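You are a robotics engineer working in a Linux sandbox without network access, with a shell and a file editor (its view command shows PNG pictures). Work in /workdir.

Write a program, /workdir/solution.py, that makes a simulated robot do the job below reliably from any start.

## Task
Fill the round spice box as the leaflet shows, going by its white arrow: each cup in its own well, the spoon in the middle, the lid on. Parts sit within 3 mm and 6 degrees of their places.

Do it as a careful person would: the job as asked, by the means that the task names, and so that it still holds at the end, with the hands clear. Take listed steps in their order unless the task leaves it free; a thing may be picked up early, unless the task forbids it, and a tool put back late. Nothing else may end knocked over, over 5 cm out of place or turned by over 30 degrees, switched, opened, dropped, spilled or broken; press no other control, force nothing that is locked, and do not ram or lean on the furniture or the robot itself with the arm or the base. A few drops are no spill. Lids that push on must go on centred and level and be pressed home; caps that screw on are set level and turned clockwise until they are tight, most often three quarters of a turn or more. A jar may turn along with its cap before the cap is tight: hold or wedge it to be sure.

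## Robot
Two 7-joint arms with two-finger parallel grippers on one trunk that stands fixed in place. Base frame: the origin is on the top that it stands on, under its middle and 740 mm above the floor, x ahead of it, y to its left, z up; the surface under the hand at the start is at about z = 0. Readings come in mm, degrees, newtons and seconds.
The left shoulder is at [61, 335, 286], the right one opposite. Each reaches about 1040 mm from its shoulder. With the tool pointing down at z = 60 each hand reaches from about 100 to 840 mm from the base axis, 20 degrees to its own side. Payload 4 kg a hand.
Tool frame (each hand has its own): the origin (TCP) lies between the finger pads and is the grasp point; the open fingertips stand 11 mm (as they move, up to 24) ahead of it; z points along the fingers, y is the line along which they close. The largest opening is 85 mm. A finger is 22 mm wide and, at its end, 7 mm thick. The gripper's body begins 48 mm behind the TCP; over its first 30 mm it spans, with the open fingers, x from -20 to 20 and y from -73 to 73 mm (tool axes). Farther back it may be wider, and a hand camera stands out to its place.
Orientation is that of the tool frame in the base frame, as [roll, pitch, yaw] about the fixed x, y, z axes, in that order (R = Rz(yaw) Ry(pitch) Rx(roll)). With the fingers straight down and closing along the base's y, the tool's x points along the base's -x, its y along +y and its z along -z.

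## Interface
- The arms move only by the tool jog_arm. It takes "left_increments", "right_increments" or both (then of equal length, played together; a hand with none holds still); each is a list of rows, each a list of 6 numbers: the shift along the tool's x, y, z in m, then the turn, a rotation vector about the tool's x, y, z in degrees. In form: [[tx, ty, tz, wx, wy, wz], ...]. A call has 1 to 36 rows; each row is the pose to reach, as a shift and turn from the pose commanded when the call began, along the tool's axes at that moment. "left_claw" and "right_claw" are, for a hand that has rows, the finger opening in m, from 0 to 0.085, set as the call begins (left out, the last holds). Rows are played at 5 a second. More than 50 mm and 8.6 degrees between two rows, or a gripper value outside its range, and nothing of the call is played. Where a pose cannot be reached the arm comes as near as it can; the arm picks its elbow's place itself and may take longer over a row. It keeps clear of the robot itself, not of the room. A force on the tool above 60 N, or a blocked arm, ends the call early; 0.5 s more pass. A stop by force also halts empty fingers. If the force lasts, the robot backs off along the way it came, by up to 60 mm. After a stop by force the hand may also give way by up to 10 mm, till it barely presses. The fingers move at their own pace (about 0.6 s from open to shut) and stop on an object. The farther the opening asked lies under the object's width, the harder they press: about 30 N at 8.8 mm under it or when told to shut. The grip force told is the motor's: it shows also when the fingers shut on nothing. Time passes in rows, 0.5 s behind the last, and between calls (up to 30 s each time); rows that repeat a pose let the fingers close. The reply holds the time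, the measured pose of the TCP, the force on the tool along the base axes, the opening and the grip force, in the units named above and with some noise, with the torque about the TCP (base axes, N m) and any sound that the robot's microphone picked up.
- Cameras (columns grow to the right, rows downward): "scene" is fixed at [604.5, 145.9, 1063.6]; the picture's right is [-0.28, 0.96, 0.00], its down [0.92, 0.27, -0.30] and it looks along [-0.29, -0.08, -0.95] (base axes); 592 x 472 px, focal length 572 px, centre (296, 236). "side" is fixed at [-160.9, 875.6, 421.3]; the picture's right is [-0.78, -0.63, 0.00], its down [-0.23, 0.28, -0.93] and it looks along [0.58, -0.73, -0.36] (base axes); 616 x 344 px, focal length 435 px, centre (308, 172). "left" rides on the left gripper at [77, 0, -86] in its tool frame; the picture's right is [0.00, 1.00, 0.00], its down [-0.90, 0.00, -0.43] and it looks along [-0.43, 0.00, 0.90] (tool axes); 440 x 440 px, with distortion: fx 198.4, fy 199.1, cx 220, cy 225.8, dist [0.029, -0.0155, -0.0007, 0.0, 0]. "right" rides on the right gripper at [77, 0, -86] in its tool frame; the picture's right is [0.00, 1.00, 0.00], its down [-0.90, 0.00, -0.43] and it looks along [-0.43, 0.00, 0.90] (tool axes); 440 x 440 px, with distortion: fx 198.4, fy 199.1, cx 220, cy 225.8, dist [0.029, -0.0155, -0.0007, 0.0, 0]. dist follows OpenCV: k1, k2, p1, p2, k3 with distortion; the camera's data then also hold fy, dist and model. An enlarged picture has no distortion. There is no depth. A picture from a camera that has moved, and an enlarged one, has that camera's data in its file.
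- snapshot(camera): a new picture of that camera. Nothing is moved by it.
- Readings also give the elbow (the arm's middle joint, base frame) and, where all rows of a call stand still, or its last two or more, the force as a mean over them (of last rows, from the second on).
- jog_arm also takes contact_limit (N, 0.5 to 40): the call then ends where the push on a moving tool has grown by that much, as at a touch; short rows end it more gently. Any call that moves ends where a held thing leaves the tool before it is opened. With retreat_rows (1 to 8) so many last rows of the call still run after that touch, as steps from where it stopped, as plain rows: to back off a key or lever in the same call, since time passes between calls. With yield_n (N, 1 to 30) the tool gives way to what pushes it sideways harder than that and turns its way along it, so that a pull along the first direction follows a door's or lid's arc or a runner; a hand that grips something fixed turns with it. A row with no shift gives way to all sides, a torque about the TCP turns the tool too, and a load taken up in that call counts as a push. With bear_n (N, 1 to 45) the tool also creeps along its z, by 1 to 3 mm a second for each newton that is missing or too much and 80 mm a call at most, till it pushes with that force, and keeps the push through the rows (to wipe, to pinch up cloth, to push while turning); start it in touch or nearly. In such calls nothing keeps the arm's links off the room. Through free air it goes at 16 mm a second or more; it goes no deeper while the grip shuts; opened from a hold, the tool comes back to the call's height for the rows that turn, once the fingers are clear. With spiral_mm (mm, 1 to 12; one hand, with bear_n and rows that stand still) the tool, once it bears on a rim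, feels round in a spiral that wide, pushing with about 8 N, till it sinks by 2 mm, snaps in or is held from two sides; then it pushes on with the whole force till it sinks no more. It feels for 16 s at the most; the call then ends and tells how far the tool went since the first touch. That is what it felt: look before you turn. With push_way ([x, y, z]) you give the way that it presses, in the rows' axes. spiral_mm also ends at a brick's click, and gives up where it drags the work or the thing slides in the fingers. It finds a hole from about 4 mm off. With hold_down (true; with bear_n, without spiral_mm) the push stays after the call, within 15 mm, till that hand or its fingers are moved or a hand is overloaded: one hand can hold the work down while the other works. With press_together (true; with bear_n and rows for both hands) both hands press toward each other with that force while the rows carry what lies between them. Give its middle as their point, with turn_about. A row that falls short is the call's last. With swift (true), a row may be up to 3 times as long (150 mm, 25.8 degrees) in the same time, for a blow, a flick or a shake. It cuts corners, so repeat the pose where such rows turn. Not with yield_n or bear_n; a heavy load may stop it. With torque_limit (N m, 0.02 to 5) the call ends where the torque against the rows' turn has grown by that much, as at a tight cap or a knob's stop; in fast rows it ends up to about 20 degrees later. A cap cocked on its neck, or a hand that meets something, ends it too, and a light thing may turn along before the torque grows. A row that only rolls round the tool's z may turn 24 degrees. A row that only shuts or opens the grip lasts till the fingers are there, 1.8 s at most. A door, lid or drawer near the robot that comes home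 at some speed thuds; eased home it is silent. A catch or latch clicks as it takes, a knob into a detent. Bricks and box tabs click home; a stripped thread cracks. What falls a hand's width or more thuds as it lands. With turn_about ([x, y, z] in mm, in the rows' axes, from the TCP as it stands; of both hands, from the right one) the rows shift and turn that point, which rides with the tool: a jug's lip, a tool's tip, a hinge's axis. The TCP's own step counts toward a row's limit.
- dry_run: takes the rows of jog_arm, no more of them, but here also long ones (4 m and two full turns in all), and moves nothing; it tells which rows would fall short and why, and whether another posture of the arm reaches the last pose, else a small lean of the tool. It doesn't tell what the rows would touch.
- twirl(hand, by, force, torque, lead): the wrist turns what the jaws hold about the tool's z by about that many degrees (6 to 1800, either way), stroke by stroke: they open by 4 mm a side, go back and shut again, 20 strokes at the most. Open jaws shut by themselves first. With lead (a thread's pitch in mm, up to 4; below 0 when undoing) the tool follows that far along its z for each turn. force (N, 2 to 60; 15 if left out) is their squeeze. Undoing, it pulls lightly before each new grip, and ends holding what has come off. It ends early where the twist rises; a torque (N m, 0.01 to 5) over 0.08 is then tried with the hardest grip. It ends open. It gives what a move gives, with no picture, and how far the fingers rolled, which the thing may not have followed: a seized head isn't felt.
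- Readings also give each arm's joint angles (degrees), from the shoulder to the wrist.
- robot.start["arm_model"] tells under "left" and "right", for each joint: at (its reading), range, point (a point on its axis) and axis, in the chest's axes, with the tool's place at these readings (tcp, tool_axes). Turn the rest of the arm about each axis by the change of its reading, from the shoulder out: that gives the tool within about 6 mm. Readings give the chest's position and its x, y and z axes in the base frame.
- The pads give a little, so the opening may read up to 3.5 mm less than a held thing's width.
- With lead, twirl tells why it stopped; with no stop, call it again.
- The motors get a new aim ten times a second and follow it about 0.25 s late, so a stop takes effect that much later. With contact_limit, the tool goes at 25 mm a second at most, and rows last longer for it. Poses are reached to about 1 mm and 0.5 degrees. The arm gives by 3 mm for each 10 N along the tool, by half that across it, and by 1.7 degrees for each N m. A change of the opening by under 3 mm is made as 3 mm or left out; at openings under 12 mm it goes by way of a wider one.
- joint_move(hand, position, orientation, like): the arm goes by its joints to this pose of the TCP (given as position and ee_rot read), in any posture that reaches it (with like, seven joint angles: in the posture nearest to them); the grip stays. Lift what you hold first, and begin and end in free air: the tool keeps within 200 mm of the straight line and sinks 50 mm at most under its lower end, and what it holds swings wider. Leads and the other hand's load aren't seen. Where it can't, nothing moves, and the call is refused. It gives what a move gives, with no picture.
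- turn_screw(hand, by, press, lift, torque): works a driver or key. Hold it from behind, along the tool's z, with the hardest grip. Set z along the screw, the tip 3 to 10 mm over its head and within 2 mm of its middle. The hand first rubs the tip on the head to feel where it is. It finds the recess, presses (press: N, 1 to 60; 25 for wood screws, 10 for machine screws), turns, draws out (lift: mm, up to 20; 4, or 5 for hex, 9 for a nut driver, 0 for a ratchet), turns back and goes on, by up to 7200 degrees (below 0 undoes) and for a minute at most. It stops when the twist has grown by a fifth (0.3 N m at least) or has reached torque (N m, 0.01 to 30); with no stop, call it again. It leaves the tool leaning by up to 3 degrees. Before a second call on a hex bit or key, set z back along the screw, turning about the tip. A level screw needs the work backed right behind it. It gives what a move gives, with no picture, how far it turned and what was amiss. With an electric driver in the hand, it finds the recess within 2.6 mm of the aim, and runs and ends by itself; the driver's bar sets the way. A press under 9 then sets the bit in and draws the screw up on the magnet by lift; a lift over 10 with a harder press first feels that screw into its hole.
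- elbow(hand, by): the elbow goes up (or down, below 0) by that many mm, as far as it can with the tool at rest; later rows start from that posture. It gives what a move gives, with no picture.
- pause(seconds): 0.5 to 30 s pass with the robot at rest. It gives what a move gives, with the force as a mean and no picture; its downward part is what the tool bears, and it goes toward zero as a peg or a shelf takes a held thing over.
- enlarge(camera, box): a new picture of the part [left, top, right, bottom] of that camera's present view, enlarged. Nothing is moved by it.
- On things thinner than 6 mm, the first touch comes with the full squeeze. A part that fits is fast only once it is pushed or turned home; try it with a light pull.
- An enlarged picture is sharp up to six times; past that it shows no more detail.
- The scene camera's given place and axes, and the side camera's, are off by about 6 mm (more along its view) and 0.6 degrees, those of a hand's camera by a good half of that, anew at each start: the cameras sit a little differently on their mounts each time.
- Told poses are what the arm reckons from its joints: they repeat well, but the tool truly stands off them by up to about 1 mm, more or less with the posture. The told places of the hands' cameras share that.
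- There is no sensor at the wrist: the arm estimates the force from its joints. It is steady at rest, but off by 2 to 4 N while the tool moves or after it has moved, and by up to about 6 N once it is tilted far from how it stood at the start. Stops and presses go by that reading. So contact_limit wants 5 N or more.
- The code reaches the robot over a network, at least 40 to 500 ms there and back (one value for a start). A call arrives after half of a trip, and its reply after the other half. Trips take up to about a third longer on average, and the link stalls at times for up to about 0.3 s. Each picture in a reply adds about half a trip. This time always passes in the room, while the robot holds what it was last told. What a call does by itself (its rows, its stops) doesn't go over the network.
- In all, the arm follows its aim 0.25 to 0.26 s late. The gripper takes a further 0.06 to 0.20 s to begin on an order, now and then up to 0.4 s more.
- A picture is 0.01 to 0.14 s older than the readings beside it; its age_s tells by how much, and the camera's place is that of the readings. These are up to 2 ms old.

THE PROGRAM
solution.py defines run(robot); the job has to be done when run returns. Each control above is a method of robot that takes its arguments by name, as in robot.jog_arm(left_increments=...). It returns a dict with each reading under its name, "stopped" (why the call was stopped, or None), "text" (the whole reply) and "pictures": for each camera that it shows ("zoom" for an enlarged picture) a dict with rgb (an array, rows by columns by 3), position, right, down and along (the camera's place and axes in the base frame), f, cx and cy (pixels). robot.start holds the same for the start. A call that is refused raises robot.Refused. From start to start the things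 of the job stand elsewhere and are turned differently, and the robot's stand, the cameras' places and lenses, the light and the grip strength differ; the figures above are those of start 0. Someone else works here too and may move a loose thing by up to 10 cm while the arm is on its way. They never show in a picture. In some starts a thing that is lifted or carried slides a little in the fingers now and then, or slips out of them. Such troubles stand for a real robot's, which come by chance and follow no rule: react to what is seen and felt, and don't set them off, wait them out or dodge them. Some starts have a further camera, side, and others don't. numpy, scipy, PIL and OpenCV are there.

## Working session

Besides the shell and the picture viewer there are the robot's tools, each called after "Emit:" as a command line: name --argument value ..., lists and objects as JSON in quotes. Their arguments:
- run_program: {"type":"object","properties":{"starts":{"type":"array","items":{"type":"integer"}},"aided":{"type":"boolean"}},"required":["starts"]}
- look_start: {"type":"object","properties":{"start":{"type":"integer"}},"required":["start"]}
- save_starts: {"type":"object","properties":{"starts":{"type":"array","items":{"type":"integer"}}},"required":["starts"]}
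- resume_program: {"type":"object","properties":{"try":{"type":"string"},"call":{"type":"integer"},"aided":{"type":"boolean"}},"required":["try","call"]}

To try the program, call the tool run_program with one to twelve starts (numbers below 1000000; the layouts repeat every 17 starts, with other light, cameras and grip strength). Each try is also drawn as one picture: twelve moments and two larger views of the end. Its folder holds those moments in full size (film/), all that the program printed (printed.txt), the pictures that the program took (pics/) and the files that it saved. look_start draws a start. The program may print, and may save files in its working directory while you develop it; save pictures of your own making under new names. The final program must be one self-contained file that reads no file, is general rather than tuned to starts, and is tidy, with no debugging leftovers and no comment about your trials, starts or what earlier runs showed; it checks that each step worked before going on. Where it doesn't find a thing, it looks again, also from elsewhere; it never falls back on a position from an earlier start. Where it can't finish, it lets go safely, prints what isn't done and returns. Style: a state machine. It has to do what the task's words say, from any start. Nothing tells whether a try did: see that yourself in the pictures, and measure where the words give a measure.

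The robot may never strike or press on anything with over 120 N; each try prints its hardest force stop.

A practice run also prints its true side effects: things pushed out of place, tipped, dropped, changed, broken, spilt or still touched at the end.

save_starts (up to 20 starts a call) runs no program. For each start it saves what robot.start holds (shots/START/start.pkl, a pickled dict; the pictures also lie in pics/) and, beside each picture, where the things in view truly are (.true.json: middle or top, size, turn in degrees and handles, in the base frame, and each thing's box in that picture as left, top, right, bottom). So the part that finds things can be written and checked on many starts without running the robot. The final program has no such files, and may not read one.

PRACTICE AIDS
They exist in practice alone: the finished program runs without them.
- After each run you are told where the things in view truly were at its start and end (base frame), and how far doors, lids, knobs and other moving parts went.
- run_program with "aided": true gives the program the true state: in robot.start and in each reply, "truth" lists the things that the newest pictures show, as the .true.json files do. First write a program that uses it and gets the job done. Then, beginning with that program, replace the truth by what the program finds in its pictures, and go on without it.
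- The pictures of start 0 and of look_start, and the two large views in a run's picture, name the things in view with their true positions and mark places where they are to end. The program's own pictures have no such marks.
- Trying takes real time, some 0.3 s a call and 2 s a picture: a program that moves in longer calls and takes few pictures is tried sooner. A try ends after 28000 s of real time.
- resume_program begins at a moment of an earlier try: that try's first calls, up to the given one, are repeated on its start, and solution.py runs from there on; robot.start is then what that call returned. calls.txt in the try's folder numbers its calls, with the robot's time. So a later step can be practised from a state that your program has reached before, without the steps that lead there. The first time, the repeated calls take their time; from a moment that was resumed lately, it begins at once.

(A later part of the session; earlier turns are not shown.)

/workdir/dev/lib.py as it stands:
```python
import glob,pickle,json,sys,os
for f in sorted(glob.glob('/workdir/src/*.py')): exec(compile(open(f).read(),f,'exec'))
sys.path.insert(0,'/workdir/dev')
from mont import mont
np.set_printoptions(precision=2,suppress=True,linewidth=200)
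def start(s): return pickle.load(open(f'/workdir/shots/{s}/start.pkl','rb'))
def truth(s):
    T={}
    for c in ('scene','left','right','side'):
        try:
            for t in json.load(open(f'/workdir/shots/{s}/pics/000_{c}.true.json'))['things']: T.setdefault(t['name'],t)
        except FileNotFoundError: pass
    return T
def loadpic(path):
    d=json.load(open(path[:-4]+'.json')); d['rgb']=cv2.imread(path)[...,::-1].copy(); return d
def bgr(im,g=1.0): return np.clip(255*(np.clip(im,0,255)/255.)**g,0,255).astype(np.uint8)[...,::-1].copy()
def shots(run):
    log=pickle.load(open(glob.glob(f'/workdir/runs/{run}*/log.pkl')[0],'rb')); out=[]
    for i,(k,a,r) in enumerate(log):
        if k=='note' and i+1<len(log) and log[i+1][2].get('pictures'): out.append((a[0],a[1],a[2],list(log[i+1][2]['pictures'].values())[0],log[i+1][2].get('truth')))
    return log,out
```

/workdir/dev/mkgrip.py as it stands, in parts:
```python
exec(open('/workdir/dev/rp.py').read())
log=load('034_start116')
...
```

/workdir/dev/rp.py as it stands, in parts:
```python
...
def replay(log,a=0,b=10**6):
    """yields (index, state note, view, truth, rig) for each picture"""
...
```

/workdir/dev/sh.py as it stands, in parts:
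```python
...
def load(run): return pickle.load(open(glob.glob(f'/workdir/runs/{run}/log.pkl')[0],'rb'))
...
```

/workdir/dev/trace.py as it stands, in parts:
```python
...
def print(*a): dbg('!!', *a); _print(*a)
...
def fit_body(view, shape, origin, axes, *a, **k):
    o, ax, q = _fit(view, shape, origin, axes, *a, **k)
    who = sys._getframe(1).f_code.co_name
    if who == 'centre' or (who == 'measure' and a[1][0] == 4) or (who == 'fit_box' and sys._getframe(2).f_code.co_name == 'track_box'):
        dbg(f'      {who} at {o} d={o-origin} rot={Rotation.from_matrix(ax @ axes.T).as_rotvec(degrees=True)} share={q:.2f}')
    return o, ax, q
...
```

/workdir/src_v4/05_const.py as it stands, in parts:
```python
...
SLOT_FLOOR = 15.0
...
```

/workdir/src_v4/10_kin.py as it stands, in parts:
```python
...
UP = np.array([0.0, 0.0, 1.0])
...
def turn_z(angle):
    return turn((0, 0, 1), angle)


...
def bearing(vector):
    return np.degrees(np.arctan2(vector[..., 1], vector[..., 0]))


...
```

```bash
cd /workdir; ls runs/037_start118 | head -20; for s in 118 119 120 121 122 123 124 125; do echo "== $s"; grep -A8 "spoon align" runs/037_start$s/out.txt | grep -E "centre at|fit_box|measure at|seat" ; done; cat dev/inj_off.py
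```

```text
calls.txt
film
film.png
log.pkl
out.txt
pics
printed.txt
solution.py
== 118
289 t=380 cpu=0.0 spoon seat [-0.1  0.3 -0.1] w 12.0
      centre at [351.8 -75.9  15. ] d=[ 0.1 -0.5 -0. ] rot=[-0.  -0.  -0.3] share=0.88
      fit_box at [351.6 -75.2   0. ] d=[-0.1  0.3  0. ] rot=[0.  0.  0.1] share=0.95
      measure at [351.9 -76.9  14. ] d=[ 0.  -0.1 -0.1] rot=[-0.2  0.  -0.1] share=0.90
== 119
280 t=365 cpu=0.0 spoon seat [ 0.5 -0.1  0.1] w 11.9
      centre at [374.4  43.9  15. ] d=[ 0.8  1.8 -0. ] rot=[-0.  -0.   0.1] share=0.85
      fit_box at [373.8  42.2   0.1] d=[0.2 0.1 0.1] rot=[ 0. -0.  0.] share=0.96
      measure at [373.6  43.1  14.2] d=[-0.1 -0.1 -0.2] rot=[-0.3  0.   0.2] share=0.95
== 120
294 t=377 cpu=0.0 spoon seat [ 0.2 -0.2  0.2] w 12.0
      centre at [365.1  43.7  15. ] d=[ 0.2 -1.  -0. ] rot=[-0.   0.   0.1] share=0.79
      fit_box at [365.   44.6   0.1] d=[ 0.1 -0.1  0.1] rot=[0. 0. 0.] share=0.96
      measure at [365.   42.7  14.6] d=[ 0.  -0.2  0.2] rot=[-0.3 -0.   0. ] share=0.91
== 121
291 t=478 cpu=0.0 spoon seat [-0.1 -0.4 -0.5] w 12.1
      centre at [348.8 -48.3  15. ] d=[-0.   0.9 -0. ] rot=[-0.   0.   0.3] share=0.78
      fit_box at [348.9 -49.1   0. ] d=[-0.   0.2  0. ] rot=[0.  0.  0.1] share=0.93
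      measure at [349.1 -47.8  14.6] d=[ 0. -0. -0.] rot=[-0.3  0.  -0.1] share=0.93
== 122
285 t=377 cpu=0.0 spoon seat [ 0.6 -0.4 -1.3] w 11.9
      centre at [356.8 -60.5  15. ] d=[ 0.7 -1.1  0. ] rot=[-0.   0.  -0.4] share=0.73
      fit_box at [356.4 -59.2   0.1] d=[0.3 0.2 0.1] rot=[ 0. -0. -0.] share=0.95
      measure at [357.  -59.7  14.5] d=[ 0.  -0.1 -0.1] rot=[-0.3 -0.   0. ] share=0.90
== 123
295 t=380 cpu=0.0 spoon seat [ 0.   0.1 -1.8] w 12.2
      centre at [372.5 -50.1  15. ] d=[-0.  -1.1  0. ] rot=[-0.   0.   0.2] share=0.87
      fit_box at [372.4 -48.9   0.1] d=[-0.1  0.1  0.1] rot=[-0.  0.  0.] share=0.93
      measure at [373.1 -49.2  13.6] d=[-0.  -0.2 -0.5] rot=[-0.5  0.1 -0. ] share=0.95
== 124
283 t=354 cpu=0.0 spoon seat [ 0.4 -0.3 -1.3] w 12.0
      centre at [378.  -50.2  15. ] d=[ 0.4 -1.4  0. ] rot=[-0.   0.   0.2] share=0.75
      fit_box at [377.5 -48.9   0.2] d=[-0.  -0.1  0.2] rot=[-0.   0.   0.1] share=0.93
      measure at [377.  -48.9  14.1] d=[-0.  -0.1 -0.3] rot=[-0.4  0.   0.2] share=0.86
== 125
449 t=674 cpu=0.0 spoon seat [-0.   0.1  0.6] w 12.1
      centre at [ 374.8 -145.7   15. ] d=[ 0.8 -1.  -0. ] rot=[ 0.   0.  -0.3] share=1.00
      fit_box at [ 374.  -144.9    0.2] d=[ 0.1 -0.2  0.2] rot=[-0.   0.   0.1] share=0.97
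      measure at [ 374.3 -145.4   14.6] d=[ 0.  -0.  -0.2] rot=[-0.2 -0.1  0. ] share=0.90

def inject():
    """Misjudges the held spoon by 2 mm along its length."""
    global measure_held
    plain = measure_held; sign = np.random.default_rng().choice([-1, 1])
    def measure_held(view, part, frame):
        foot, axes = plain(view, part, frame)
        return (foot + 2.0 * sign * axes[:, 0] if part.kind is SPOON else foot), axes
```

```bash
cd /workdir; cat src/00_head.py src/05_const.py src/13_parts.py src/40_hand.py
```

```text
"""Fills the round spice box as its leaflet shows: eight cups, the spoon, then the lid.

Lengths are in mm and angles in degrees, in the robot's base frame.
"""
from collections import Counter
from contextlib import suppress
from copy import copy
from dataclasses import dataclass, replace
from enum import Enum
from itertools import chain

import cv2
import numpy as np
from scipy import ndimage
from scipy.optimize import linear_sum_assignment
from scipy.sparse.csgraph import dijkstra
from scipy.spatial import ConvexHull
from scipy.spatial.transform import Rotation

HANDS = ("left", "right")

# The parts, in mm. The box's own x axis is the way its arrow points.
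BOX_RADIUS, BOX_TOP, LEDGE_TOP, PLATEAU_RADIUS = 114.0, 20.0, 12.2, 106.4
WELL_RING, WELL_RADIUS, WELL_LIP, WELL_FLOOR = 78.1, 24.7, 18.7, 8.0
WELL_ANGLES = -112.5 - 45.0 * np.arange(8)  # the leaflet's order: the four far wells, then the four near ones
SLOT = [(-13.9, -43.0), (13.9, -43.0), (13.9, 43.0), (-13.9, 43.0)]
SLOT_FLOOR = 15.0
ARROW = [(21.6, -13.5), (46.5, 0.0), (21.6, 13.5)]
CUP_RADIUS, RIM_RADIUS, INNER_RADIUS, CUP_HEIGHT, SPICE_LEVEL, TRAY_FLOOR = 24.0, 23.5, 23.05, 32.0, 27.7, 4.0
SPOON_HEIGHT, SPOON_REST, BOWL, BOWL_RADIUS = 13.0, 11.0, np.array([28.0, 0.0, 8.3]), 12.0
BOWL_UP, BOWL_DOWN = (8.3, 5.0, 9.2), (4.7, 8.4, 10.0)  # height of the rim, height and radius of the floor
LID_RADIUS, LID_SKIRT, LID_HEIGHT, KNOB_RADIUS = 112.5, 42.0, 61.0, 13.0

# The leaflet, in its own plane: x across from its middle, y up from its foot. Its last panel shows the box from above.
SHEET_WIDTH, SHEET_HEIGHT, SHEET_SLOPE = 420.0, 300.0, 62.0
PANEL, PANEL_RADIUS = np.array([125.5, 65.0, 0.0]), 52.5
DARK_DISCS = [(PANEL, 44), ((-26.5, 68, 0), 48), ((-151, 195, 0), 30)]

# Tones: log brightness, red over green, and yellow over blue, all against the table top.
SPICES = {"cardamom": (-0.29, -0.04, 0.50), "rose petal": (0.04, 0.68, 0.04), "clove": (-0.94, 0.21, 0.06),
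          "turmeric": (-0.21, 0.38, 1.37), "dried peel": (-0.35, 0.75, 1.04), "cinnamon": (-0.50, 0.52, 0.49),
          "rock sugar": (0.40, 0.15, 0.02), "chilli": (-0.62, 1.14, 0.59)}
WHITE = "rock sugar"
WOOD, KNOB, HANDLE, GOLD = (-0.68, 0.44, 0.32), (-0.65, 0.45, 0.37), (0.05, 0.32, 0.42), (-0.25, 0.37, 1.0)
STEEL = (-0.1, 0.12, -0.03)


# ---------------------------------------------------------------- the parts as loads

def ring_of_balls(radius, z, count, size):
    return np.column_stack([(radius - size) * heading(np.arange(count) * 360.0 / count) + z * UP, np.full(count, size)])


@dataclass(eq=False)
class Kind:
    """How a kind of part is held and carried."""
    height: float
    width: float         # between the pads
    opening: float       # of the fingers on the way down to it
    release: float       # of the fingers when letting go
    overlap: float       # how far the fingertips reach below its top
    hover: float         # distance from which the hand looks before it takes it
    carry_height: float  # of its underside
    entry: float         # height over its place from which it is lowered by feel
    press: float         # force that seats it
    slack: float         # how near to its place it has to seem, to be surely in it
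    least_share: float   # of its outline that close views have to show
    sure_share: float    # of its outline that makes a second view needless
    leans: tuple         # of the tool, to be tried in turn
    tilts: tuple         # at which it is sought if it does not stand level
    balls: np.ndarray
    grip_x: float = 0.0
    round: bool = True
    makeshift: bool = False   # held so, it has to be set down and grasped anew
    rest_height: float = 0.0  # of its foot when it is set down
    rest_lean: float = 0.0    # of the tool, if it is to tip the part over as it sets it down
    sequel: "Kind" = None     # the hold that needs room where it is set down

    def grip(self, lean):
        """The point between the pads, in the part's own frame, for a tool that leans this much from the part's axis."""
        lowest = 8 * np.cos(np.radians(lean)) + 11 * np.sin(np.radians(abs(lean)))
        return np.array([self.grip_x, 0.0, self.height - self.overlap + lowest])

    def load(self, lean):
        """The part as balls in the tool frame."""
        axes = tool_axes(0.0, lean)
        return placed(self.balls, (finger_tip(self.width) - 8) * UP - self.grip(lean)[2] * UP @ axes, axes.T)


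MOST_LEAN = 62  # of the tool, when it sets a part down
CUP = Kind(CUP_HEIGHT, 48, 66, 58, 18, 70, 54, 16, 8, 6.0, 0.5, 0.7, (0, 12, 22, 32, 42, 52, 62), (22, 45),
           np.concatenate([ring_of_balls(CUP_RADIUS, z, 6, 8) for z in (8, 24)]))
CUP_BY_ENDS = replace(CUP, height=2 * CUP_RADIUS, width=CUP_HEIGHT, opening=46, release=44, overlap=11, leans=(0, 15, -15, 30, -30, 45, -45),
                      round=False, makeshift=True, sequel=CUP, balls=placed(CUP.balls, np.array([0, CUP_HEIGHT / 2, CUP_RADIUS]), turn((1, 0, 0), 90)))
CUP_BY_FOOT = replace(CUP, makeshift=True)
SPOON = Kind(SPOON_HEIGHT, 12, 28, 22, 8, 70, 54, 12, 8, 3.0, 0.5, 0.75, (0, 12, 22), (15,),
             np.array([(x, 0, 8, 10) for x in np.linspace(-50, 50, 6)]), grip_x=-12.0, round=False)
SPOON_TO_TURN = replace(SPOON, release=56, carry_height=95, leans=(62, 52), makeshift=True, rest_height=30.0, rest_lean=-50.0)
SPOON_ASKEW = replace(SPOON, opening=21, overlap=6, least_share=0.3, makeshift=True, sequel=SPOON_TO_TURN)
SPOON_BY_TIPS = [replace(SPOON_ASKEW, grip_x=x) for x in (-12.0, 2.0, -31.0, -42.0)]
SPOON_BY_ENDS = [replace(SPOON, width=80, opening=85, release=85, overlap=9, leans=(0,), grip_x=x, makeshift=True, rest_height=9.0,
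                         rest_lean=35.0, balls=placed(SPOON.balls, 0 * UP, turn_z(90))) for x in (0.0, 6.0, -6.0)]
LID = Kind(LID_HEIGHT, 26, 54, 48, 14, 80, 56, 34, 20, 3.0, 0.25, 0.5, (0, 12, 22), (6, 13),
           np.concatenate([ring_of_balls(LID_RADIUS, z, 24, 8) for z in (8, 34)] + [ring_of_balls(60, 8, 6, 8)]))


@dataclass(eq=False)
class Part:
    """A part, or the place where it is to go. The foot is the middle of its underside."""
    name: str
    kind: Kind
    foot: np.ndarray
    yaw: float = 0.0
    pitch: float = 0.0  # by which it is tipped toward its yaw
    share: float = 0.0  # of its outline that close views have confirmed

    @property
    def axes(self):
        return turn_z(self.yaw) @ turn_y(self.pitch)

    @property
    def top(self):
        return self.foot + self.kind.height * self.axes[:, 2]

    @property
    def middle(self):
        return (self.foot + self.top) / 2

    @property
    def toppled(self):
        """Whether it is a cup that does not stand on its foot."""
        return self.name in SPICES and (self.pitch > 55 or self.kind.makeshift)

    @property
    def placeable(self):
        return not self.toppled and not self.kind.makeshift

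    @property
    def opening(self):
        """A cup that has fallen often lies close to other things, so the fingers go down to it less wide."""
        return self.kind.opening - 9 * (self.kind is CUP and self.pitch != 0)

    def posed(self, foot, axes):
        """This part at a measured pose. A slight tilt, and any roll of the spoon, is left out."""
        if self.kind.round:
            yaw, pitch = bearing(axes[:, 2]), np.degrees(np.arccos(np.clip(axes[2, 2], -1, 1)))
        else:
            yaw, pitch = bearing(axes[:, 0]), -np.degrees(np.arcsin(axes[2, 0]))
        part = replace(self, yaw=yaw, pitch=pitch * (abs(pitch) > 5))
        return replace(part, foot=foot + self.kind.height * (axes - part.axes)[:, 2])

    def reversed(self):
        """This part, end for end."""
        return replace(self, foot=self.top, yaw=self.yaw + 180, pitch=180 - self.pitch)

    def holds(self):
        """The ways to hold it, the best first. The others serve where it lies hemmed in."""
        if self.name == "spoon":
            by_ends = SPOON_BY_ENDS * bool(abs(self.pitch) < 16)
            return by_ends + SPOON_BY_TIPS if self.kind is SPOON_ASKEW else [self.kind] + SPOON_BY_TIPS + by_ends
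        return [self.kind] + ([] if self.pitch < 70 else [CUP_BY_ENDS if self.pitch < 110 else CUP_BY_FOOT])

    def recast(self, kind):
        """This part, held in another way. Held by its ends or its foot, it is a load with axes of its own."""
        if (kind in SPOON_BY_ENDS) != (self.kind in SPOON_BY_ENDS):
            return Part(self.name, kind, self.foot, self.yaw + (90 if kind in SPOON_BY_ENDS else -90))
        if kind is self.kind or self.name not in SPICES:
            return replace(self, kind=kind)
        if CUP_BY_FOOT in (kind, self.kind):
            return replace(self.reversed(), kind=kind)
        if kind is CUP_BY_ENDS:
            return Part(self.name, kind, self.middle - CUP_RADIUS * UP, self.yaw + 90)
        return Part(self.name, kind, self.middle - CUP_HEIGHT / 2 * heading(self.yaw - 90), self.yaw - 90, 90.0)

    def settled(self):
        """This part as it comes to rest once it is let go on the table."""
        part = self.recast({"spoon": SPOON, "lid": LID}.get(self.name, CUP))
        pitch = 90.0 * round(part.pitch / 90) * (part.kind is CUP)
        return replace(part, foot=at_height(part.foot, {0: 0, 90: CUP_RADIUS, 180: CUP_HEIGHT}[pitch]), pitch=pitch) if part.pitch else part

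    def leans(self):
        """The tool's leans from the part's axis, in the order in which they are tried."""
        if self.toppled and self.kind is CUP:
            return [self.pitch + lean for lean in (-28, -14, 0, -38) if self.pitch + lean < 168]
        return (*self.kind.leans, abs(self.pitch)) if self.name == "spoon" and abs(self.pitch) > 25 else self.kind.leans

    def skew(self, yaws):
        """The angle at which the pads meet the part's sides, at these yaws of the tool."""
        return np.degrees(np.arcsin(np.abs(np.sin(np.radians(self.pitch)) * np.sin(np.radians(yaws - self.yaw)))))

    def grasp_yaws(self):
        yaws = self.yaw + np.arange(0.0, 360.0, 10.0 if self.kind.round else 180.0)
        return yaws[self.skew(yaws) < 11.5]

    def grasps(self, yaws, lean):
        """The tool's poses for holding the part, at these yaws and at this lean from the part's axis."""
        leans = lean - np.degrees(np.arctan2(heading(yaws) @ self.axes[:, 2], self.axes[2, 2]))
        tcp = self.foot + self.axes @ self.kind.grip(lean) - (finger_tip(self.kind.width) - 8) * tool_axes(yaws, leans)[..., 2]
        return np.column_stack([tcp, yaws, leans])

    def lifts(self, yaws, lean, backward):
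        """Corners of the ways up to carrying height, straight up or back along the tool.

        There the part is turned upright, or so nearly that it will fall back on its foot; failing that, onto its side.
        """
        grasps, grip = self.grasps(yaws, lean), self.kind.grip(lean)
        foot = self.foot + (self.axes - turn_z(self.yaw)) @ grip
        rise = max(self.kind.carry_height - foot[2], 14.0) + 6 * (self.pitch != 0)
        along = pose_axes(grasps)[..., 2]
        way = 12 * UP + (rise - 12) * (along / along[..., 2:] if backward else UP + 0 * along)
        level = replace(self, foot=foot, pitch=0.0).grasps(yaws, min(lean - 90 * (lean > MOST_LEAN + 40), MOST_LEAN))
        return np.stack([grasps, shifted(grasps, 12 * UP + 0 * along), shifted(grasps, way), shifted(level, way)], -2)

    def obstacles(self):
        top = self.top[2]
        if self.kind is CUP:
            return [drum(self.middle, self.axes[:, 2], CUP_RADIUS + 1, CUP_HEIGHT)]
        if self.kind is LID:
            return [column(self.foot, LID_RADIUS + 2, self.foot[2] + LID_SKIRT), column(self.foot, KNOB_RADIUS + 2, top)]
        return [block(at_height(self.foot, 0), turn_z(self.yaw), (42, 8, top)), column(self.foot + self.axes @ BOWL, BOWL_RADIUS + 1, top)]


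@dataclass(eq=False)
class Pick:
    """A planned grasp."""
    part: Part
    lean: float
    joints: np.ndarray
    hover: np.ndarray
    grasp: np.ndarray
    backward: bool
    crowding: float  # of the hand on its way down
    cost: float

    @property
    def roomy(self):
        return self.crowding < 35


# ---------------------------------------------------------------- the robot

class Setback(Exception):
    """A step did not go as planned."""


class Rig:
    """The robot with its latest readings."""

    def __init__(self, robot):
        self.robot, self.readings, self.knocks = robot, robot.start, 0
        self.hands = {name: Hand(self, name) for name in HANDS}

    def call(self, control, **arguments):
        try:
            reply = getattr(self.robot, control)(**arguments)
        except self.robot.Refused as refusal:
            raise Setback(f"{control} was refused: {refusal}") from refusal
        if "left_position" in reply:
            self.readings = reply
        self.knocks += any(words in (reply.get("stopped") or "") for words in ("passed its limit", "was blocked"))
        return reply

    def other(self, hand):
        return next(other for other in self.hands.values() if other is not hand)

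    def nearest(self, points):
        return min(self.hands.values(), key=lambda hand: length(np.array(points) - hand.arm.base).sum())

    def survey(self, hand=None, picture=None):
        """A wide view from a hand's camera, or from the scene camera: a new one unless its picture is given."""
        camera = hand.name if hand else "scene"
        picture = picture or self.call("snapshot", camera=camera)["pictures"][camera]
        bodies = [balls for each in self.hands.values() for balls in each.silhouettes(each is hand)]
        return Survey(picture, hand.camera.mount if hand else np.zeros(6), hand.gripper() if hand else (), bodies + MAST_BALLS)


class Hand:
    """One arm with its gripper. It keeps track of the commanded pose, from which the rows of a jog count."""

    def __init__(self, rig, name):
        self.rig, self.name = rig, name
        self.arm = Arm(rig.readings["arm_model"][name], rig.readings["chest position"], rig.readings["chest axes"])
        self.aim = self.position, self.axes
        self.camera = View(rig.readings["pictures"][name]).carried(-self.position @ self.axes, self.axes.T)
        self.calibrated = self.parked = False
        self.trouble = self.table_tone = None

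    def reading(self, key):
        return np.array(self.rig.readings[f"{self.name}_{key}"], float)

    @property
    def position(self):
        return self.reading("position")

    @property
    def axes(self):
        return Rotation.from_euler("xyz", self.reading("ee_rot"), degrees=True).as_matrix()

    @property
    def joints(self):
        return self.reading("joint angles")

    @property
    def width(self):
        return float(np.clip(self.reading("width"), 0, 85))

    @property
    def pose(self):
        """The commanded pose as (x, y, z, yaw, lean)."""
        position, axes = self.aim
        return np.append(position, [bearing(axes[:, 1]) + 90, np.degrees(np.arctan2(axes[2, 0], -axes[2, 2]))])

    def arrive(self, position, axes, reply):
        """Notes where a move has ended; True if that is where it should."""
        miss, twist = length(self.position - position), length(self.axes - axes).max()
        self.parked, self.trouble = False, reply["stopped"] or f"the {self.name} arm fell short"
        exact = not reply["stopped"] and miss < 1.8 and twist < 0.015
        self.aim = (position, axes) if exact else (self.position, self.axes)
        return not reply["stopped"] and miss < 8 and twist < 0.06

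    def rows(self, poses):
        position, axes = self.aim
        turns = Rotation.from_matrix(axes.T @ pose_axes(poses)).as_rotvec(degrees=True)
        return {f"{self.name}_increments": np.column_stack([(poses[:, :3] - position) @ axes / 1000, turns]).tolist()}

    def jog(self, poses, opening=None, **options):
        if opening is not None:
            options[f"{self.name}_claw"] = opening / 1000
        reply = self.rig.call("jog_arm", **self.rows(poses), **options)
        return self.arrive(poses[-1, :3], pose_axes(poses[-1]), reply)

    def steps(self, corners, stride):
        """Rows from the commanded pose through the corners, easing in and out of each piece."""
        start, steps = self.pose, []
        corners = np.array(corners, float)
        corners[:, 3] -= 360 * np.round((corners[0, 3] - start[3]) / 360)
        for end in corners:
            count = int(np.ceil(max(length(end[:3] - start[:3]) / stride, length(end[3:] - start[3:]) / 6, 1)))
            shares = np.cumsum([0.5] + [1] * (count - 1) + [0.5]) / count if count > 1 else np.ones(1)
            steps.append(start + shares[:, None] * (end - start))
            start = end
        return np.concatenate(steps + [[start, start]])

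    def glide(self, corners, stride=22.0, opening=None):
        """Moves through free air."""
        steps = self.steps(corners, stride)
        for poses in np.array_split(steps, -(-len(steps) // 28)):
            if len(steps) > 14 and "would fall short" in self.rig.call("dry_run", **self.rows(poses))["text"]:
                raise Setback(f"the {self.name} arm cannot follow its path")
            if not self.jog(poses, opening):
                raise Setback(self.trouble)

    def feel(self, pose, stride=4.0, limit=9.0):
        """Moves straight to a pose, or until something is touched; True if nothing was."""
        stride = max(stride, length(pose[:3] - self.pose[:3]) / 30)
        return self.jog(self.steps([pose], stride), contact_limit=limit)

    def shift(self, vector):
        """Moves a short way without turning, however the tool stands."""
        position, axes = self.aim
        rows = [[*(share * vector @ axes / 1000), 0.0, 0.0, 0.0] for share in (0.1, 0.3, 0.5, 0.7, 0.9, 1, 1, 1)]
        self.arrive(position + vector, axes, self.rig.call("jog_arm", **{f"{self.name}_increments": rows}))

    def spiral(self):
        """Bears down and feels round for the hole."""
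        reply = self.rig.call("jog_arm", **self.rows(np.array([self.pose] * 4)), bear_n=9, spiral_mm=4,
                              push_way=(-UP @ self.axes).tolist())
        self.arrive(self.position, self.axes, reply)

    def set_opening(self, opening):
        self.jog(np.array([self.pose] * 4), opening)

    def swing(self, postures):
        """Goes through postures by the joints, in pieces that keep the tool near a straight line."""
        pieces = []
        for start, end in zip([self.joints, *postures], postures):
            for count in range(1, 7):
                stops = spread(start, end, count + 1)
                tcp = self.arm.forward(spread(stops[:-1], stops[1:], 9))[0]
                chords = spread(tcp[:, 0], tcp[:, -1], 9)
                if length(tcp - chords).max() < 90 and (chords[..., 2].min(1) - tcp[..., 2].min(1)).max() < 20:
                    break
            pieces.extend(stops[1:])
        for joints in pieces:
            position, axes = self.arm.forward(joints)[:2]
            orientation = Rotation.from_matrix(axes).as_euler("xyz", degrees=True)
            reply = self.rig.call("joint_move", hand=self.name, position=position.tolist(),
                                  orientation=orientation.tolist(), like=joints.tolist())
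            if not self.arrive(position, axes, reply):
                raise Setback(self.trouble)

    def obstacles(self):
        """This arm, as it stands, as obstacles for the other."""
        tcp, axes, points, _ = self.arm.forward(self.joints)
        shoulder, elbow, wrist = points[[1, 3, 5]]
        return [column(self.arm.base, 75, 360), rod(shoulder, elbow, 75), rod(elbow, wrist, 72),
                rod(wrist, tcp - 110 * axes[:, 2], 100), rod(tcp - 60 * axes[:, 2], tcp - 30 * axes[:, 2], 80)]

    def silhouettes(self, own_camera):
        """This arm as convex sets of balls that may hide the table from a camera."""
        links = link_balls(self.arm.forward(self.joints)[2])
        hand = [placed(balls, self.position, self.axes) for balls in hand_parts(self.width)[:5 if own_camera else None]]
        return hand + [links[i:i + 2] for i in range(len(links) - 1)] + [np.array([(*self.arm.base[:2], z, 46) for z in (46, 230)])]

    def gripper(self):
        return gripper_blocks(self.position, self.axes, self.width)

    def holds(self, kind):
        return abs(self.width - kind.width) < 4.5 and self.reading("gripper_force") > 4

    def close_up(self, point, radius):
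        """An enlarged view of what lies this far round a point."""
        window = self.camera.carried(self.position, self.axes).window(point, radius)
        return View(self.rig.call("enlarge", camera=self.name, box=window)["pictures"]["zoom"], self.camera.mount, self.gripper())
```

```bash
cd /workdir; cat dev/rp.py; cat dev/trace.py; cat src/22_fit.py src/23_shapes.py
```

```text
exec(open('/workdir/dev/sh.py').read().split("if __name__")[0])
import time
class Fake:
    Refused=Exception
    def __init__(s,st): s.start=st
def replay(log,a=0,b=10**6):
    """yields (index, state note, view, truth, rig) for each picture"""
    rig=Rig(Fake(log[0][2])); st=None
    if a==0:
        for c in ('scene','left','right'): yield 0,None,rig.survey(rig.hands.get(c),log[0][2]['pictures'][c]),log[0][2].get('truth'),rig
    for i,(k,ar,r) in enumerate(log):
        if k=='note': st=ar
        elif k!='start':
            if 'left_position' in r: rig.readings=r
            if a<=i<=b and k in('snapshot','enlarge'):
                h=rig.hands.get(ar['camera'])
                if h and len(st)>3: h.camera.remount(st[3]['mounts'][h.name])
                yield i,st,(rig.survey(h,r['pictures'][ar['camera']]) if k=='snapshot' else View(r['pictures']['zoom'],h.camera.mount if h else np.zeros(6),h.gripper() if h else ())),r.get('truth'),rig
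def job_at(log,i):
    """rebuilds the Job as it was at note i"""
    st=log[i][1]; d=st[3]; j=Job(Fake(log[0][2])); j.rig.readings=d['readings']
    for n,h in j.rig.hands.items(): h.camera.remount(d['mounts'][n]); h.aim=(h.position,h.axes); h.parked=True
    j.bench.__dict__.update({k:v for k,v in d['bench'].items() if k!='rig'})
    un=lambda p: p and Part(p[0],globals()[p[1]],*p[2:])
    j.bench.loose={p[0]:un(p) for p in d['parts']}; j.held=un(d['held']); j.grip=d['grip']; j.shunned=d['shunned']; j.wanted=st[1]; j.hand=j.rig.hands[st[2]]
    return j


# ---- development wrapper
import pickle, sys, time, traceback
np.set_printoptions(precision=1, suppress=True, linewidth=200)
LOG = []
OUT = open('out.txt', 'w')
_print = print
def dbg(*a): _print(*a, file=OUT, flush=True)
def print(*a): dbg('!!', *a); _print(*a)
class Recorder:
    def __init__(self, robot):
        self._r = robot; self.start = robot.start; self.Refused = robot.Refused
        LOG.append(('start', {}, robot.start))
    def __getattr__(self, name):
        def f(**k):
            r = getattr(self._r, name)(**k)
            LOG.append((name, k, r))
            if name in ('jog_arm', 'joint_move') and r['stopped'] and 'as much as was asked' not in r['stopped']: dbg('   #', len(LOG)-1, name, 'stopped:', r['stopped'])
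            return r
        return f
globals().update({f'SPOON_END{i}': k for i, k in enumerate(SPOON_BY_ENDS)})
globals().update({f'SPOON_TIP{i}': k for i, k in enumerate(SPOON_BY_TIPS)})
KINDS = [k for k, v in list(globals().items()) if isinstance(v, Kind)]
def traced(state):
    f = getattr(Job, state.value, None)
    if f is None: return
    def g(self):
        t = time.process_time(); n = len(LOG)
        b = copy(self.bench); b.rig = None
        extra = {k: v for k, v in pickle.loads(pickle.dumps({**b.__dict__, 'loose': {}})).items()} if state in (State.APPROACH, State.CARRY, State.SET_DOWN) else {}
        pack = lambda p: p and (p.name, [k for k in KINDS if globals()[k] is p.kind][0], p.foot, p.yaw, p.pitch, p.share)
        LOG.append(('note', (state.value, self.wanted, self.hand and self.hand.name, dict(readings=self.rig.readings, box=self.bench.box,
                    loose={k: (p.foot, p.yaw) for k, p in self.bench.loose.items()}, mounts={k: h.camera.mount for k, h in self.rig.hands.items()}, table=self.bench.table, bench=extra,
                    parts=[pack(p) for p in self.bench.loose.values()], held=pack(self.held), grip=self.grip, shunned=list(self.shunned))), {}))
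        try: return f(self)
        except Setback: raise
        except Exception:
            dbg('!! EXC', traceback.format_exc()[-700:]); raise
        finally:
            x = ''
            if state is State.APPROACH and self.pick: x = f'{self.pick.grasp} lean {self.pick.lean:.0f} {[k for k in KINDS if globals()[k] is self.pick.part.kind][0]} crowd {self.pick.crowding:.0f} cost {self.pick.cost:.0f}'
            if state is State.INSPECT and self.wanted in self.bench.loose: p = self.bench.loose[self.wanted]; x = f'{p.foot} yaw {p.yaw:.0f} pitch {p.pitch:.0f}'
            if state is State.SCAN and self.wanted in self.bench.loose: p = self.bench.loose[self.wanted]; x = f'middle {p.middle} yaw {p.yaw:.0f} pitch {p.pitch:.0f}'
            if state is State.SEAT: x = f'{min([np.array(r[self.hand.name + "_position"]) for k, a, r in LOG[n:] if k == "jog_arm"], key=lambda p: p[2]) - self.seat_pose[:3]} w {self.hand.width}'
            if state is State.SURVEY: x = f'wells {self.bench.wells} missing {[n for n in self.bench.left_to_do() if n not in self.bench.loose]}'
            if state is State.CALIBRATE: x = f'{np.round(self.hand.camera.mount, 2).tolist()} {self.bench.box[0]}'
            if state is not State.CHOOSE: dbg(f'{n} t={self.rig.readings["clock"]:.0f} cpu={time.process_time()-t:.1f} {self.wanted} {state.value} {x}')
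    setattr(Job, state.value, g)
for s in State: traced(s)
_fit = fit_body
def fit_body(view, shape, origin, axes, *a, **k):
    o, ax, q = _fit(view, shape, origin, axes, *a, **k)
    who = sys._getframe(1).f_code.co_name
    if who == 'centre' or (who == 'measure' and a[1][0] == 4) or (who == 'fit_box' and sys._getframe(2).f_code.co_name == 'track_box'):
        dbg(f'      {who} at {o} d={o-origin} rot={Rotation.from_matrix(ax @ axes.T).as_rotvec(degrees=True)} share={q:.2f}')
    return o, ax, q
_held = measure_held
def measure_held(view, part, frame):
    o, ax = _held(view, part, frame); dbg(f'      held at {o} d={(o-part.foot)@frame} rot={Rotation.from_matrix(ax @ part.axes.T).as_rotvec(degrees=True)@frame}'); return o, ax
_ftc, _open = find_bare_cup, openness
def find_bare_cup(*a):
    p = _ftc(*a); dbg(f'      toppled {p.middle} yaw {p.yaw:.0f} pitch {p.pitch:.0f} share {p.share:.2f}'); return p
def openness(v, p, *a):
    q = _open(v, p, *a); dbg(f'      openness yaw {p.yaw:.0f}: {q:.2f}'); return q
def run(robot):
    try:
        if 'inject' in globals(): inject()
        Job(Recorder(robot)).run()
    except Exception:
        print(traceback.format_exc()[-900:])
    finally: pickle.dump(LOG, open('log.pkl', 'wb'))


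# ---------------------------------------------------------------- fitting outlines to edges

BRIGHTER, DARKER = (1 / 3, 1 / 3, 1 / 3), (-1 / 3, -1 / 3, -1 / 3)
OFF_WOOD, OFF_YELLOW = (-0.3, 0.8, 0.3), (-0.4, -0.6, 0.7)
STEP, LINE, EITHER_STEP = range(3)


def outline(points, normals, change, sort=STEP, tangents=None):
    """Rows of point, outward normal, the change in log colour sought along it, the sort of edge, and its tangent."""
    tangents = np.cross(normals, UP) if tangents is None else tangents
    return np.column_stack([points, normals, np.broadcast_to(change, points.shape), np.full(len(points), sort), tangents])


def circle(radius, count, z=0.0, centre=0.0):
    """Points on a level circle, and their outward normals."""
    normals = heading(np.arange(count) * 360.0 / count)
    return centre + radius * normals + z * UP, normals


def polygon(corners, spacing, z, inset=2.5):
    """Points along a level, counter-clockwise polygon, short of its corners, and their outward normals."""
    corners = np.column_stack([corners, np.full(len(corners), z)])
    points, normals = [], []
    for start, end in zip(corners, np.roll(corners, -1, 0)):
        side = length(end - start)
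        steps = np.linspace(inset, side - inset, int(side / spacing) + 1)[:, None]
        points.append(start + steps * (end - start) / side)
        normals.append(np.cross(end - start, UP) / side + 0 * steps)
    return np.concatenate(points), np.concatenate(normals)


def silhouette(rings, count, eye):
    """The outermost points, as the eye sees them, of a turned body given by rings (radius, z)."""
    normals = circle(1, count)[1]
    points = np.array([radius * normals + z * UP for radius, z in rings])
    ground = eye + (points - eye) * eye[2] / (eye[2] - points[..., 2:])
    return points[(ground * normals).sum(-1).argmax(0), np.arange(count)], normals


def find_edges(view, points, normals, tangents, rows, reach):
    """How far along its normal the edge of each outline point lies, preferring near ones, and its strength."""
    step = max(0.4 * float(np.median(view.grain(points))), reach / 24)
    offsets = np.arange(-int(reach / step) - 5, int(reach / step) + 6) * step
    spots = (points[:, None, None] + offsets[:, None, None] * normals[:, None, None]
             + np.linspace(-2.5, 2.5, 3)[:, None] * step * tangents[:, None, None])
    colours = view.colours(spots).mean(2) + 12
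    signal = (colours / colours.mean(1, keepdims=True) * rows[:, None, 6:9]).sum(-1)
    slope = 7 * ndimage.gaussian_filter1d(signal, 2.0, axis=1, order=1, mode="nearest")
    ridge = 3 * (ndimage.gaussian_filter1d(signal, 1.5, mode="nearest") - ndimage.gaussian_filter1d(signal, 4.0, mode="nearest"))
    response = np.choose(rows[:, 9:10].astype(int), [slope, ridge, np.abs(slope)])
    peaks = (response[:, 1:-1] >= response[:, :-2]) & (response[:, 1:-1] > response[:, 2:])
    score = response[:, 1:-1] * peaks * np.exp(-0.5 * (offsets[1:-1] / reach) ** 2) * (np.abs(offsets[1:-1]) <= reach)
    index, best = np.arange(len(points)), score.argmax(1) + 1
    before, top, after = (response[index, best + k] for k in (-1, 0, 1))
    fraction = np.clip(0.5 * (before - after) / np.minimum(before - 2 * top + after, -1e-9), -1, 1)
    return offsets[best] + fraction * step, np.where(score.max(1) > 0, top, 0.0)


def hidden(view, points, obstacles):
    """Which points lie outside the picture or behind an obstacle."""
    samples = points[:, None] + np.linspace(0.025, 0.85, 26)[:, None] * (view.position - points)[:, None]
    return np.any([(distance_to(obstacle, samples) < 0).any(1) for obstacle in (*view.blocking, *obstacles)] + [~view.shows(points)], axis=0)


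class Sighting:
    """The edges of a body that one view shows near where the body is thought to be."""

    def __init__(self, view, shape, origin, axes, reach, obstacles):
        rows = shape((view.position - origin) @ axes)
        rows = rows[~hidden(view, origin + rows[:, :3] @ axes.T, obstacles)]
        self.view, self.points, self.tangents, self.weights = view, rows[:, :3], rows[:, 10:], np.zeros(len(rows))
        self.pixels = np.zeros((0, 2))
        if len(rows):
            points, normals = origin + self.points @ axes.T, rows[:, 3:6] @ axes.T
            offsets, strength = find_edges(view, points, normals, self.tangents @ axes.T, rows, reach)
            self.pixels = view.project(points + offsets[:, None] * normals)
            self.weights = np.clip(strength / 0.2, 0, 1)
        self.rays = view.rays(self.pixels) @ view.axes if len(rows) else np.zeros((0, 3))

    def errors(self, origin, axes):
        """Millimetres by which the edges miss the outline of a body at this pose."""
        eye, rays = (self.view.position - origin) @ axes, self.rays @ self.view.axes.T @ axes
        planes = np.cross(self.tangents, rays)
        return ((self.points - eye) * planes).sum(-1) / length(planes)


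def robust_fit(errors_of, weights, start, prior, sigmas, scale):
    """Reweighted least squares that ignores errors far beyond `scale` and keeps near the prior."""
    values = np.array(start, float)
    for _ in range(4):
        errors = errors_of(values)
        slopes = np.array([errors_of(values + 0.01 * unit) - errors for unit in np.eye(len(values))]) * 100
        trust = weights / (1 + (errors / scale) ** 2) ** 2 / (3 * scale) ** 2
        values -= np.linalg.solve((slopes * trust) @ slopes.T + np.diag(sigmas ** -2.0),
                                  (slopes * trust) @ errors + (values - prior) / sigmas ** 2)
    return values


def moved(origin, axes, frame, change):
    """A pose after a shift along, and a turn about, the axes of a frame."""
    return origin + frame @ change[:3], Rotation.from_rotvec(frame @ change[3:], degrees=True).as_matrix() @ axes


def fit_body(views, shape, origin, axes, sigmas, reaches, obstacles=(), frame=np.eye(3), least=12):
    """Refines a body's pose by its edges; also gives the share found of its visible outline, which needs `least` points."""
    change, sigmas = np.zeros(6), np.maximum(sigmas, 1e-3)

    def errors_of(values):
        pose = moved(origin, axes, frame, values)
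        return np.concatenate([seen.errors(*pose) for seen in sightings])

    for reach in reaches:
        sightings = [Sighting(view, shape, *moved(origin, axes, frame, change), reach, obstacles) for view in views]
        weights = np.concatenate([seen.weights for seen in sightings])
        if len(weights) < least * len(views):
            return origin, axes, 0.0
        change = robust_fit(errors_of, weights, change, 0.0, sigmas, reach / 2.5)
    close = np.abs(errors_of(change)) < 0.3 + 0.4 * views[0].grain(origin)
    return *moved(origin, axes, frame, change), float(np.mean(close & (weights > 0.25)))


def calibrate(views, shape, origin, axes, obstacles):
    """From several views of the box: the hand camera's mount, the box's pose, and the least share of it that a view confirms."""
    values = np.zeros(9)
    sigmas = np.array([4, 4, 8, 0.4, 0.4, 0.4, 30, 30, 10.0])

    def pose(values):
        for view in views:
            view.remount(values[:6])
        return origin + [values[6], values[7], 0], turn_z(values[8]) @ axes

    fits = [fit_body([view], shape, origin, axes, np.array([20, 20, 10, 1, 1, 6]), (14, 10, 7, 5, 3, 2), obstacles) for view in views]
    sightings = [Sighting(view, shape, *fit[:2], 1.5, obstacles) for view, fit in zip(views, fits)]
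    weights = np.concatenate([seen.weights for seen in sightings])
    for scale in (20, 5, 1.5, 0.6):
        values = robust_fit(lambda values: np.concatenate([seen.errors(*pose(values)) for seen in sightings]),
                            weights, values, 0.0, sigmas, scale)
    shares = [fit_body([view], shape, *pose(values), np.array([1, 1, 1, 0, 0, 1]), (1.5,), obstacles)[2] for view in views]
    return values[:6], *pose(values), min(shares)


# ---------------------------------------------------------------- the things' outlines, as functions of the eye's place

def box_shape(filled=()):
    """The outline of the box, with the rims of the cups in the wells that are filled."""
    fixed = [outline(*polygon(SLOT, 4, BOX_TOP), BRIGHTER), outline(*polygon(ARROW, 2, BOX_TOP), DARKER)]
    for well, angle in enumerate(WELL_ANGLES):
        if well in filled:
            fixed.append(outline(*circle(RIM_RADIUS, 16, WELL_FLOOR + CUP_HEIGHT, WELL_RING * heading(angle)), BRIGHTER, LINE))
        else:
            fixed.append(outline(*circle(WELL_RADIUS, 30, WELL_LIP, WELL_RING * heading(angle)), BRIGHTER))
    rings = [(BOX_RADIUS, 0.0), (BOX_RADIUS, LEDGE_TOP), (PLATEAU_RADIUS, BOX_TOP)]
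    return lambda eye: np.concatenate(fixed + [outline(*silhouette(rings, 100, eye), OFF_WOOD)])


def cup_shape(eye):
    """Where the spice's colour, which the inner wall mirrors, ends at the rim."""
    return outline(*circle(INNER_RADIUS, 48, CUP_HEIGHT), (0, 0.4, 0.6))


def white_cup_shape(eye):
    """The shaded border of the white spice, and the outer edge of the rim."""
    points, normals = circle(INNER_RADIUS, 48, SPICE_LEVEL)
    points[normals @ eye > INNER_RADIUS, 2] = CUP_HEIGHT
    return np.concatenate([outline(points, normals, BRIGHTER), outline(*circle(CUP_RADIUS, 48, CUP_HEIGHT), (0.5, 0.5, 0.5), EITHER_STEP)])


def cup_edges(eye, count):
    """Points and tangents of a cup's two ends and two flanks, and which of them an eye, or each of many, sees."""
    eye, normals = eye[..., None, :], circle(1, count)[1]
    middle = bearing(eye)
    half = np.degrees(np.arccos(np.minimum(CUP_RADIUS / length(eye[..., :2]), 1)))
    heights = np.linspace(3, CUP_HEIGHT - 3, count // 3)[:, None] * UP
    pieces = [(CUP_RADIUS * normals + z * UP, np.cross(normals, UP), facing | ((eye * normals).sum(-1) > CUP_RADIUS))
              for z, facing in ((0.0, eye[..., 2] < 0), (CUP_HEIGHT, eye[..., 2] > CUP_HEIGHT))]
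    pieces += [(CUP_RADIUS * heading(middle + side * half) + heights, UP + 0 * heights, (half > 0) + 0 * heights[:, 0] > 0) for side in (-1, 1)]
    points, tangents, seen = zip(*pieces)
    points = [np.broadcast_to(piece, each.shape + (3,)) for piece, each in zip(points, seen)]
    return np.concatenate(points, -2), np.concatenate(tangents), np.concatenate(seen, -1)


def bare_cup_shape(eye):
    """A cup from any side. Its steel may be lighter or darker than what lies behind it."""
    points, tangents, seen = cup_edges(eye, 36)
    normals = np.cross(tangents, points - eye)
    return outline(points, normals / length(normals)[:, None], (0.5, 0.5, 0.5), EITHER_STEP, tangents)[seen]


def spoon_shape(eye):
    points, normals = polygon([(-39.5, -6), (7.5, -6), (7.5, 6), (-39.5, 6)], 2, 11.0, inset=2)
    hidden_end = np.where(normals[:, 0] * eye[0] > 0, 9.0, -1.0) * np.abs(normals[:, 0])
    handle = outline(points - hidden_end[:, None] * UP, normals, OFF_YELLOW)
    bowl = outline(*circle(BOWL_RADIUS, 36, centre=BOWL), OFF_YELLOW)
    return np.concatenate([handle[(normals[:, 0] < 0.5) | (np.abs(points[:, 1]) > 3)], bowl[bowl[:, 3] > -0.5]])


def bowl_shape(rim, floor, radius):
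    """The spoon with the rim and the floor of its bowl at these heights."""
    def shape(eye):
        rows = spoon_shape(eye)
        rows[rows[:, 0] > BOWL[0] - BOWL_RADIUS, 2] = rim
        return np.concatenate([rows, outline(*circle(radius, 36, centre=at_height(BOWL, floor)), (0.5, 0.5, 0.5), EITHER_STEP)])
    return shape


def lid_shape(eye):
    """The bright band above the lid's lower edge, its shoulder, and the far side of its knob."""
    knob = outline(*circle(KNOB_RADIUS - 0.5, 40, LID_HEIGHT - 1.1), OFF_WOOD)
    return np.concatenate([outline(*circle(108.5, 60, 10.6), BRIGHTER), outline(*circle(111.9, 60, 10.7), DARKER),
                           outline(*circle(109.6, 60, 36.3), (-1.2, 2.4, -0.9)), knob[knob[:, 3:6] @ heading(bearing(eye)) < 0.1]])


def shape_of(part):
    return bare_cup_shape if part.toppled else {WHITE: white_cup_shape, "spoon": spoon_shape, "lid": lid_shape}.get(part.name, cup_shape)


def panel_shape(eye):
    return outline(*circle(PANEL_RADIUS, 60, centre=PANEL), BRIGHTER)


def sheet_shape(eye):
    half = SHEET_WIDTH / 2
    rows = outline(*polygon([(-half, 0), (half, 0), (half, SHEET_HEIGHT), (-half, SHEET_HEIGHT)], 8, 0.0, inset=6), (-1, 0, 0))
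    return np.concatenate([rows[rows[:, 1] < 0.6 * SHEET_HEIGHT], panel_shape(eye)])
```

```bash
cd /workdir; sed -n '283,300p' runs/037_start118/calls.txt | cut -c1-220; ls runs/037_start118/pics | tail -12; tail -5 runs/037_start118/printed.txt
```

```text
267_right.json
267_right.png
268_zoom.json
268_zoom.png
270_zoom.json
270_zoom.png
276_zoom.json
276_zoom.png
283_zoom.json
283_zoom.png
284_zoom.json
284_zoom.png
The box is filled and its lid is on.
```

```bash
cd /workdir; export OMP_NUM_THREADS=1; cat dev/sh.py | head -30; cat > dev/t_centre.py <<'EOF'
exec(open('/workdir/dev/rp.py').read())
import sys
for s in range(118,126):
    log=load(f'037_start{s}')
    idx=[i for i,(k,a,r) in enumerate(log) if k=='note' and a[0]=='centre'][-1]
    for i,st,view,truth,rig in replay(log,idx,idx+1):
        origin,axes=st[3]['box']
        foot=origin+SLOT_FLOOR*UP
        # goal axes
        j=None
        best=None
        for yaw in (90,-90):
            ax=turn_z(bearing(axes[:,0])+yaw)
            f,a2,q=fit_body([view],spoon_shape,foot,ax,np.array([3,3,0,0,0,3]),(4,3,2,1.5,1))
            if best is None or q>best[0]: best=(q,ax,f)
        q,ax,f=best
        out=[]
        for st0 in (-3,-1.5,0,1.5,3):
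            f,a2,q=fit_body([view],spoon_shape,foot+st0*ax[:,0],ax,np.array([10,3,0,0,0,3]),(4,3,2,1.5,1),frame=ax)
            out.append(f'{(f-foot)@ax[:,0]:.1f}/{q:.2f}')
        f,a2,q=fit_body([view],spoon_shape,foot,ax,np.array([10,3,3,0,0,3]),(4,3,2,1.5,1),frame=ax)
        print(s,out,'free z',np.round((f-foot)@ax,1),round(q,2),'eye',np.round((view.position-foot)@ax), 'ax', np.round(ax[:,0],2))
        if s in (118,120): cv2.imwrite(f'/tmp/c{s}.png',cv2.cvtColor(log[i][2]['pictures']['zoom']['rgb'],cv2.COLOR_RGB2BGR))
EOF
python dev/t_centre.py
```

```text
exec(open('/workdir/dev/lib.py').read())
def load(run): return pickle.load(open(glob.glob(f'/workdir/runs/{run}/log.pkl')[0],'rb'))
def pics(log,a=0,b=None):
    st=None
    for i,(k,ar,r) in enumerate(log):
        if k=='note': st=ar
        elif r.get('pictures') and k!='start' and i>=a and (b is None or i<=b): yield i,st,list(r['pictures'].values())[0],r.get('truth')
if __name__=='__main__':
    log=load(sys.argv[1]); P=list(pics(log,int(sys.argv[2]),int(sys.argv[3])))[:int(sys.argv[4]) if len(sys.argv)>4 else 8]
    mont([cv2.resize(bgr(p[2]['rgb']),(340,340),interpolation=cv2.INTER_AREA) for p in P],4,'pics/m.png',labels=[f'{p[0]} {p[1][0]} {p[1][1]}' for p in P])
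118 ['-1.7/0.77', '-1.7/0.77', '-0.5/0.85', '-0.5/0.88', '4.4/0.59'] free z [-0.4 -0.1 -0.1] 0.88 eye [-93.   3. 118.] ax [0.01 1.   0.  ]
119 ['1.7/0.85', '1.7/0.85', '1.7/0.85', '1.7/0.85', '1.7/0.85'] free z [ 1.7 -0.9 -0.2] 0.84 eye [ 63.  -1. 119.] ax [-0.08  1.    0.  ]
120 ['-2.2/0.74', '-2.1/0.74', '-2.1/0.74', '-2.1/0.74', '4.2/0.46'] free z [-1.  -0.2 -0.9] 0.79 eye [-89.  -1. 115.] ax [-0.01  1.    0.  ]
121 ['0.9/0.80', '0.9/0.80', '0.9/0.78', '0.9/0.76', '0.9/0.79'] free z [ 0.9  0.1 -0. ] 0.78 eye [ 62.   2. 122.] ax [0.11 0.99 0.  ]
122 ['-1.1/0.73', '-1.1/0.73', '-1.1/0.73', '-1.1/0.73', '-1.1/0.73'] free z [-1.1 -0.7  0.1] 0.73 eye [ 68.   1. 122.] ax [0. 1. 0.]
123 ['-1.2/0.85', '-1.2/0.85', '-1.2/0.85', '-1.2/0.85', '-1.2/0.85'] free z [-1.1 -0.1  0. ] 0.85 eye [ 67.   2. 122.] ax [0.08 1.   0.  ]
124 ['-1.5/0.79', '-1.5/0.79', '-1.5/0.77', '-1.5/0.77', '-1.5/0.77'] free z [-1.4 -0.3  0.2] 0.75 eye [ 60.  -0. 119.] ax [-0.04  1.    0.  ]
125 ['-1.6/0.91', '-1.6/0.91', '-1.5/0.88', '-1.4/0.94', '3.4/0.59'] free z [-1.1  0.2 -0.7] 0.94 eye [-85.  -2. 111.] ax [-0.65  0.76  0.  ]
```

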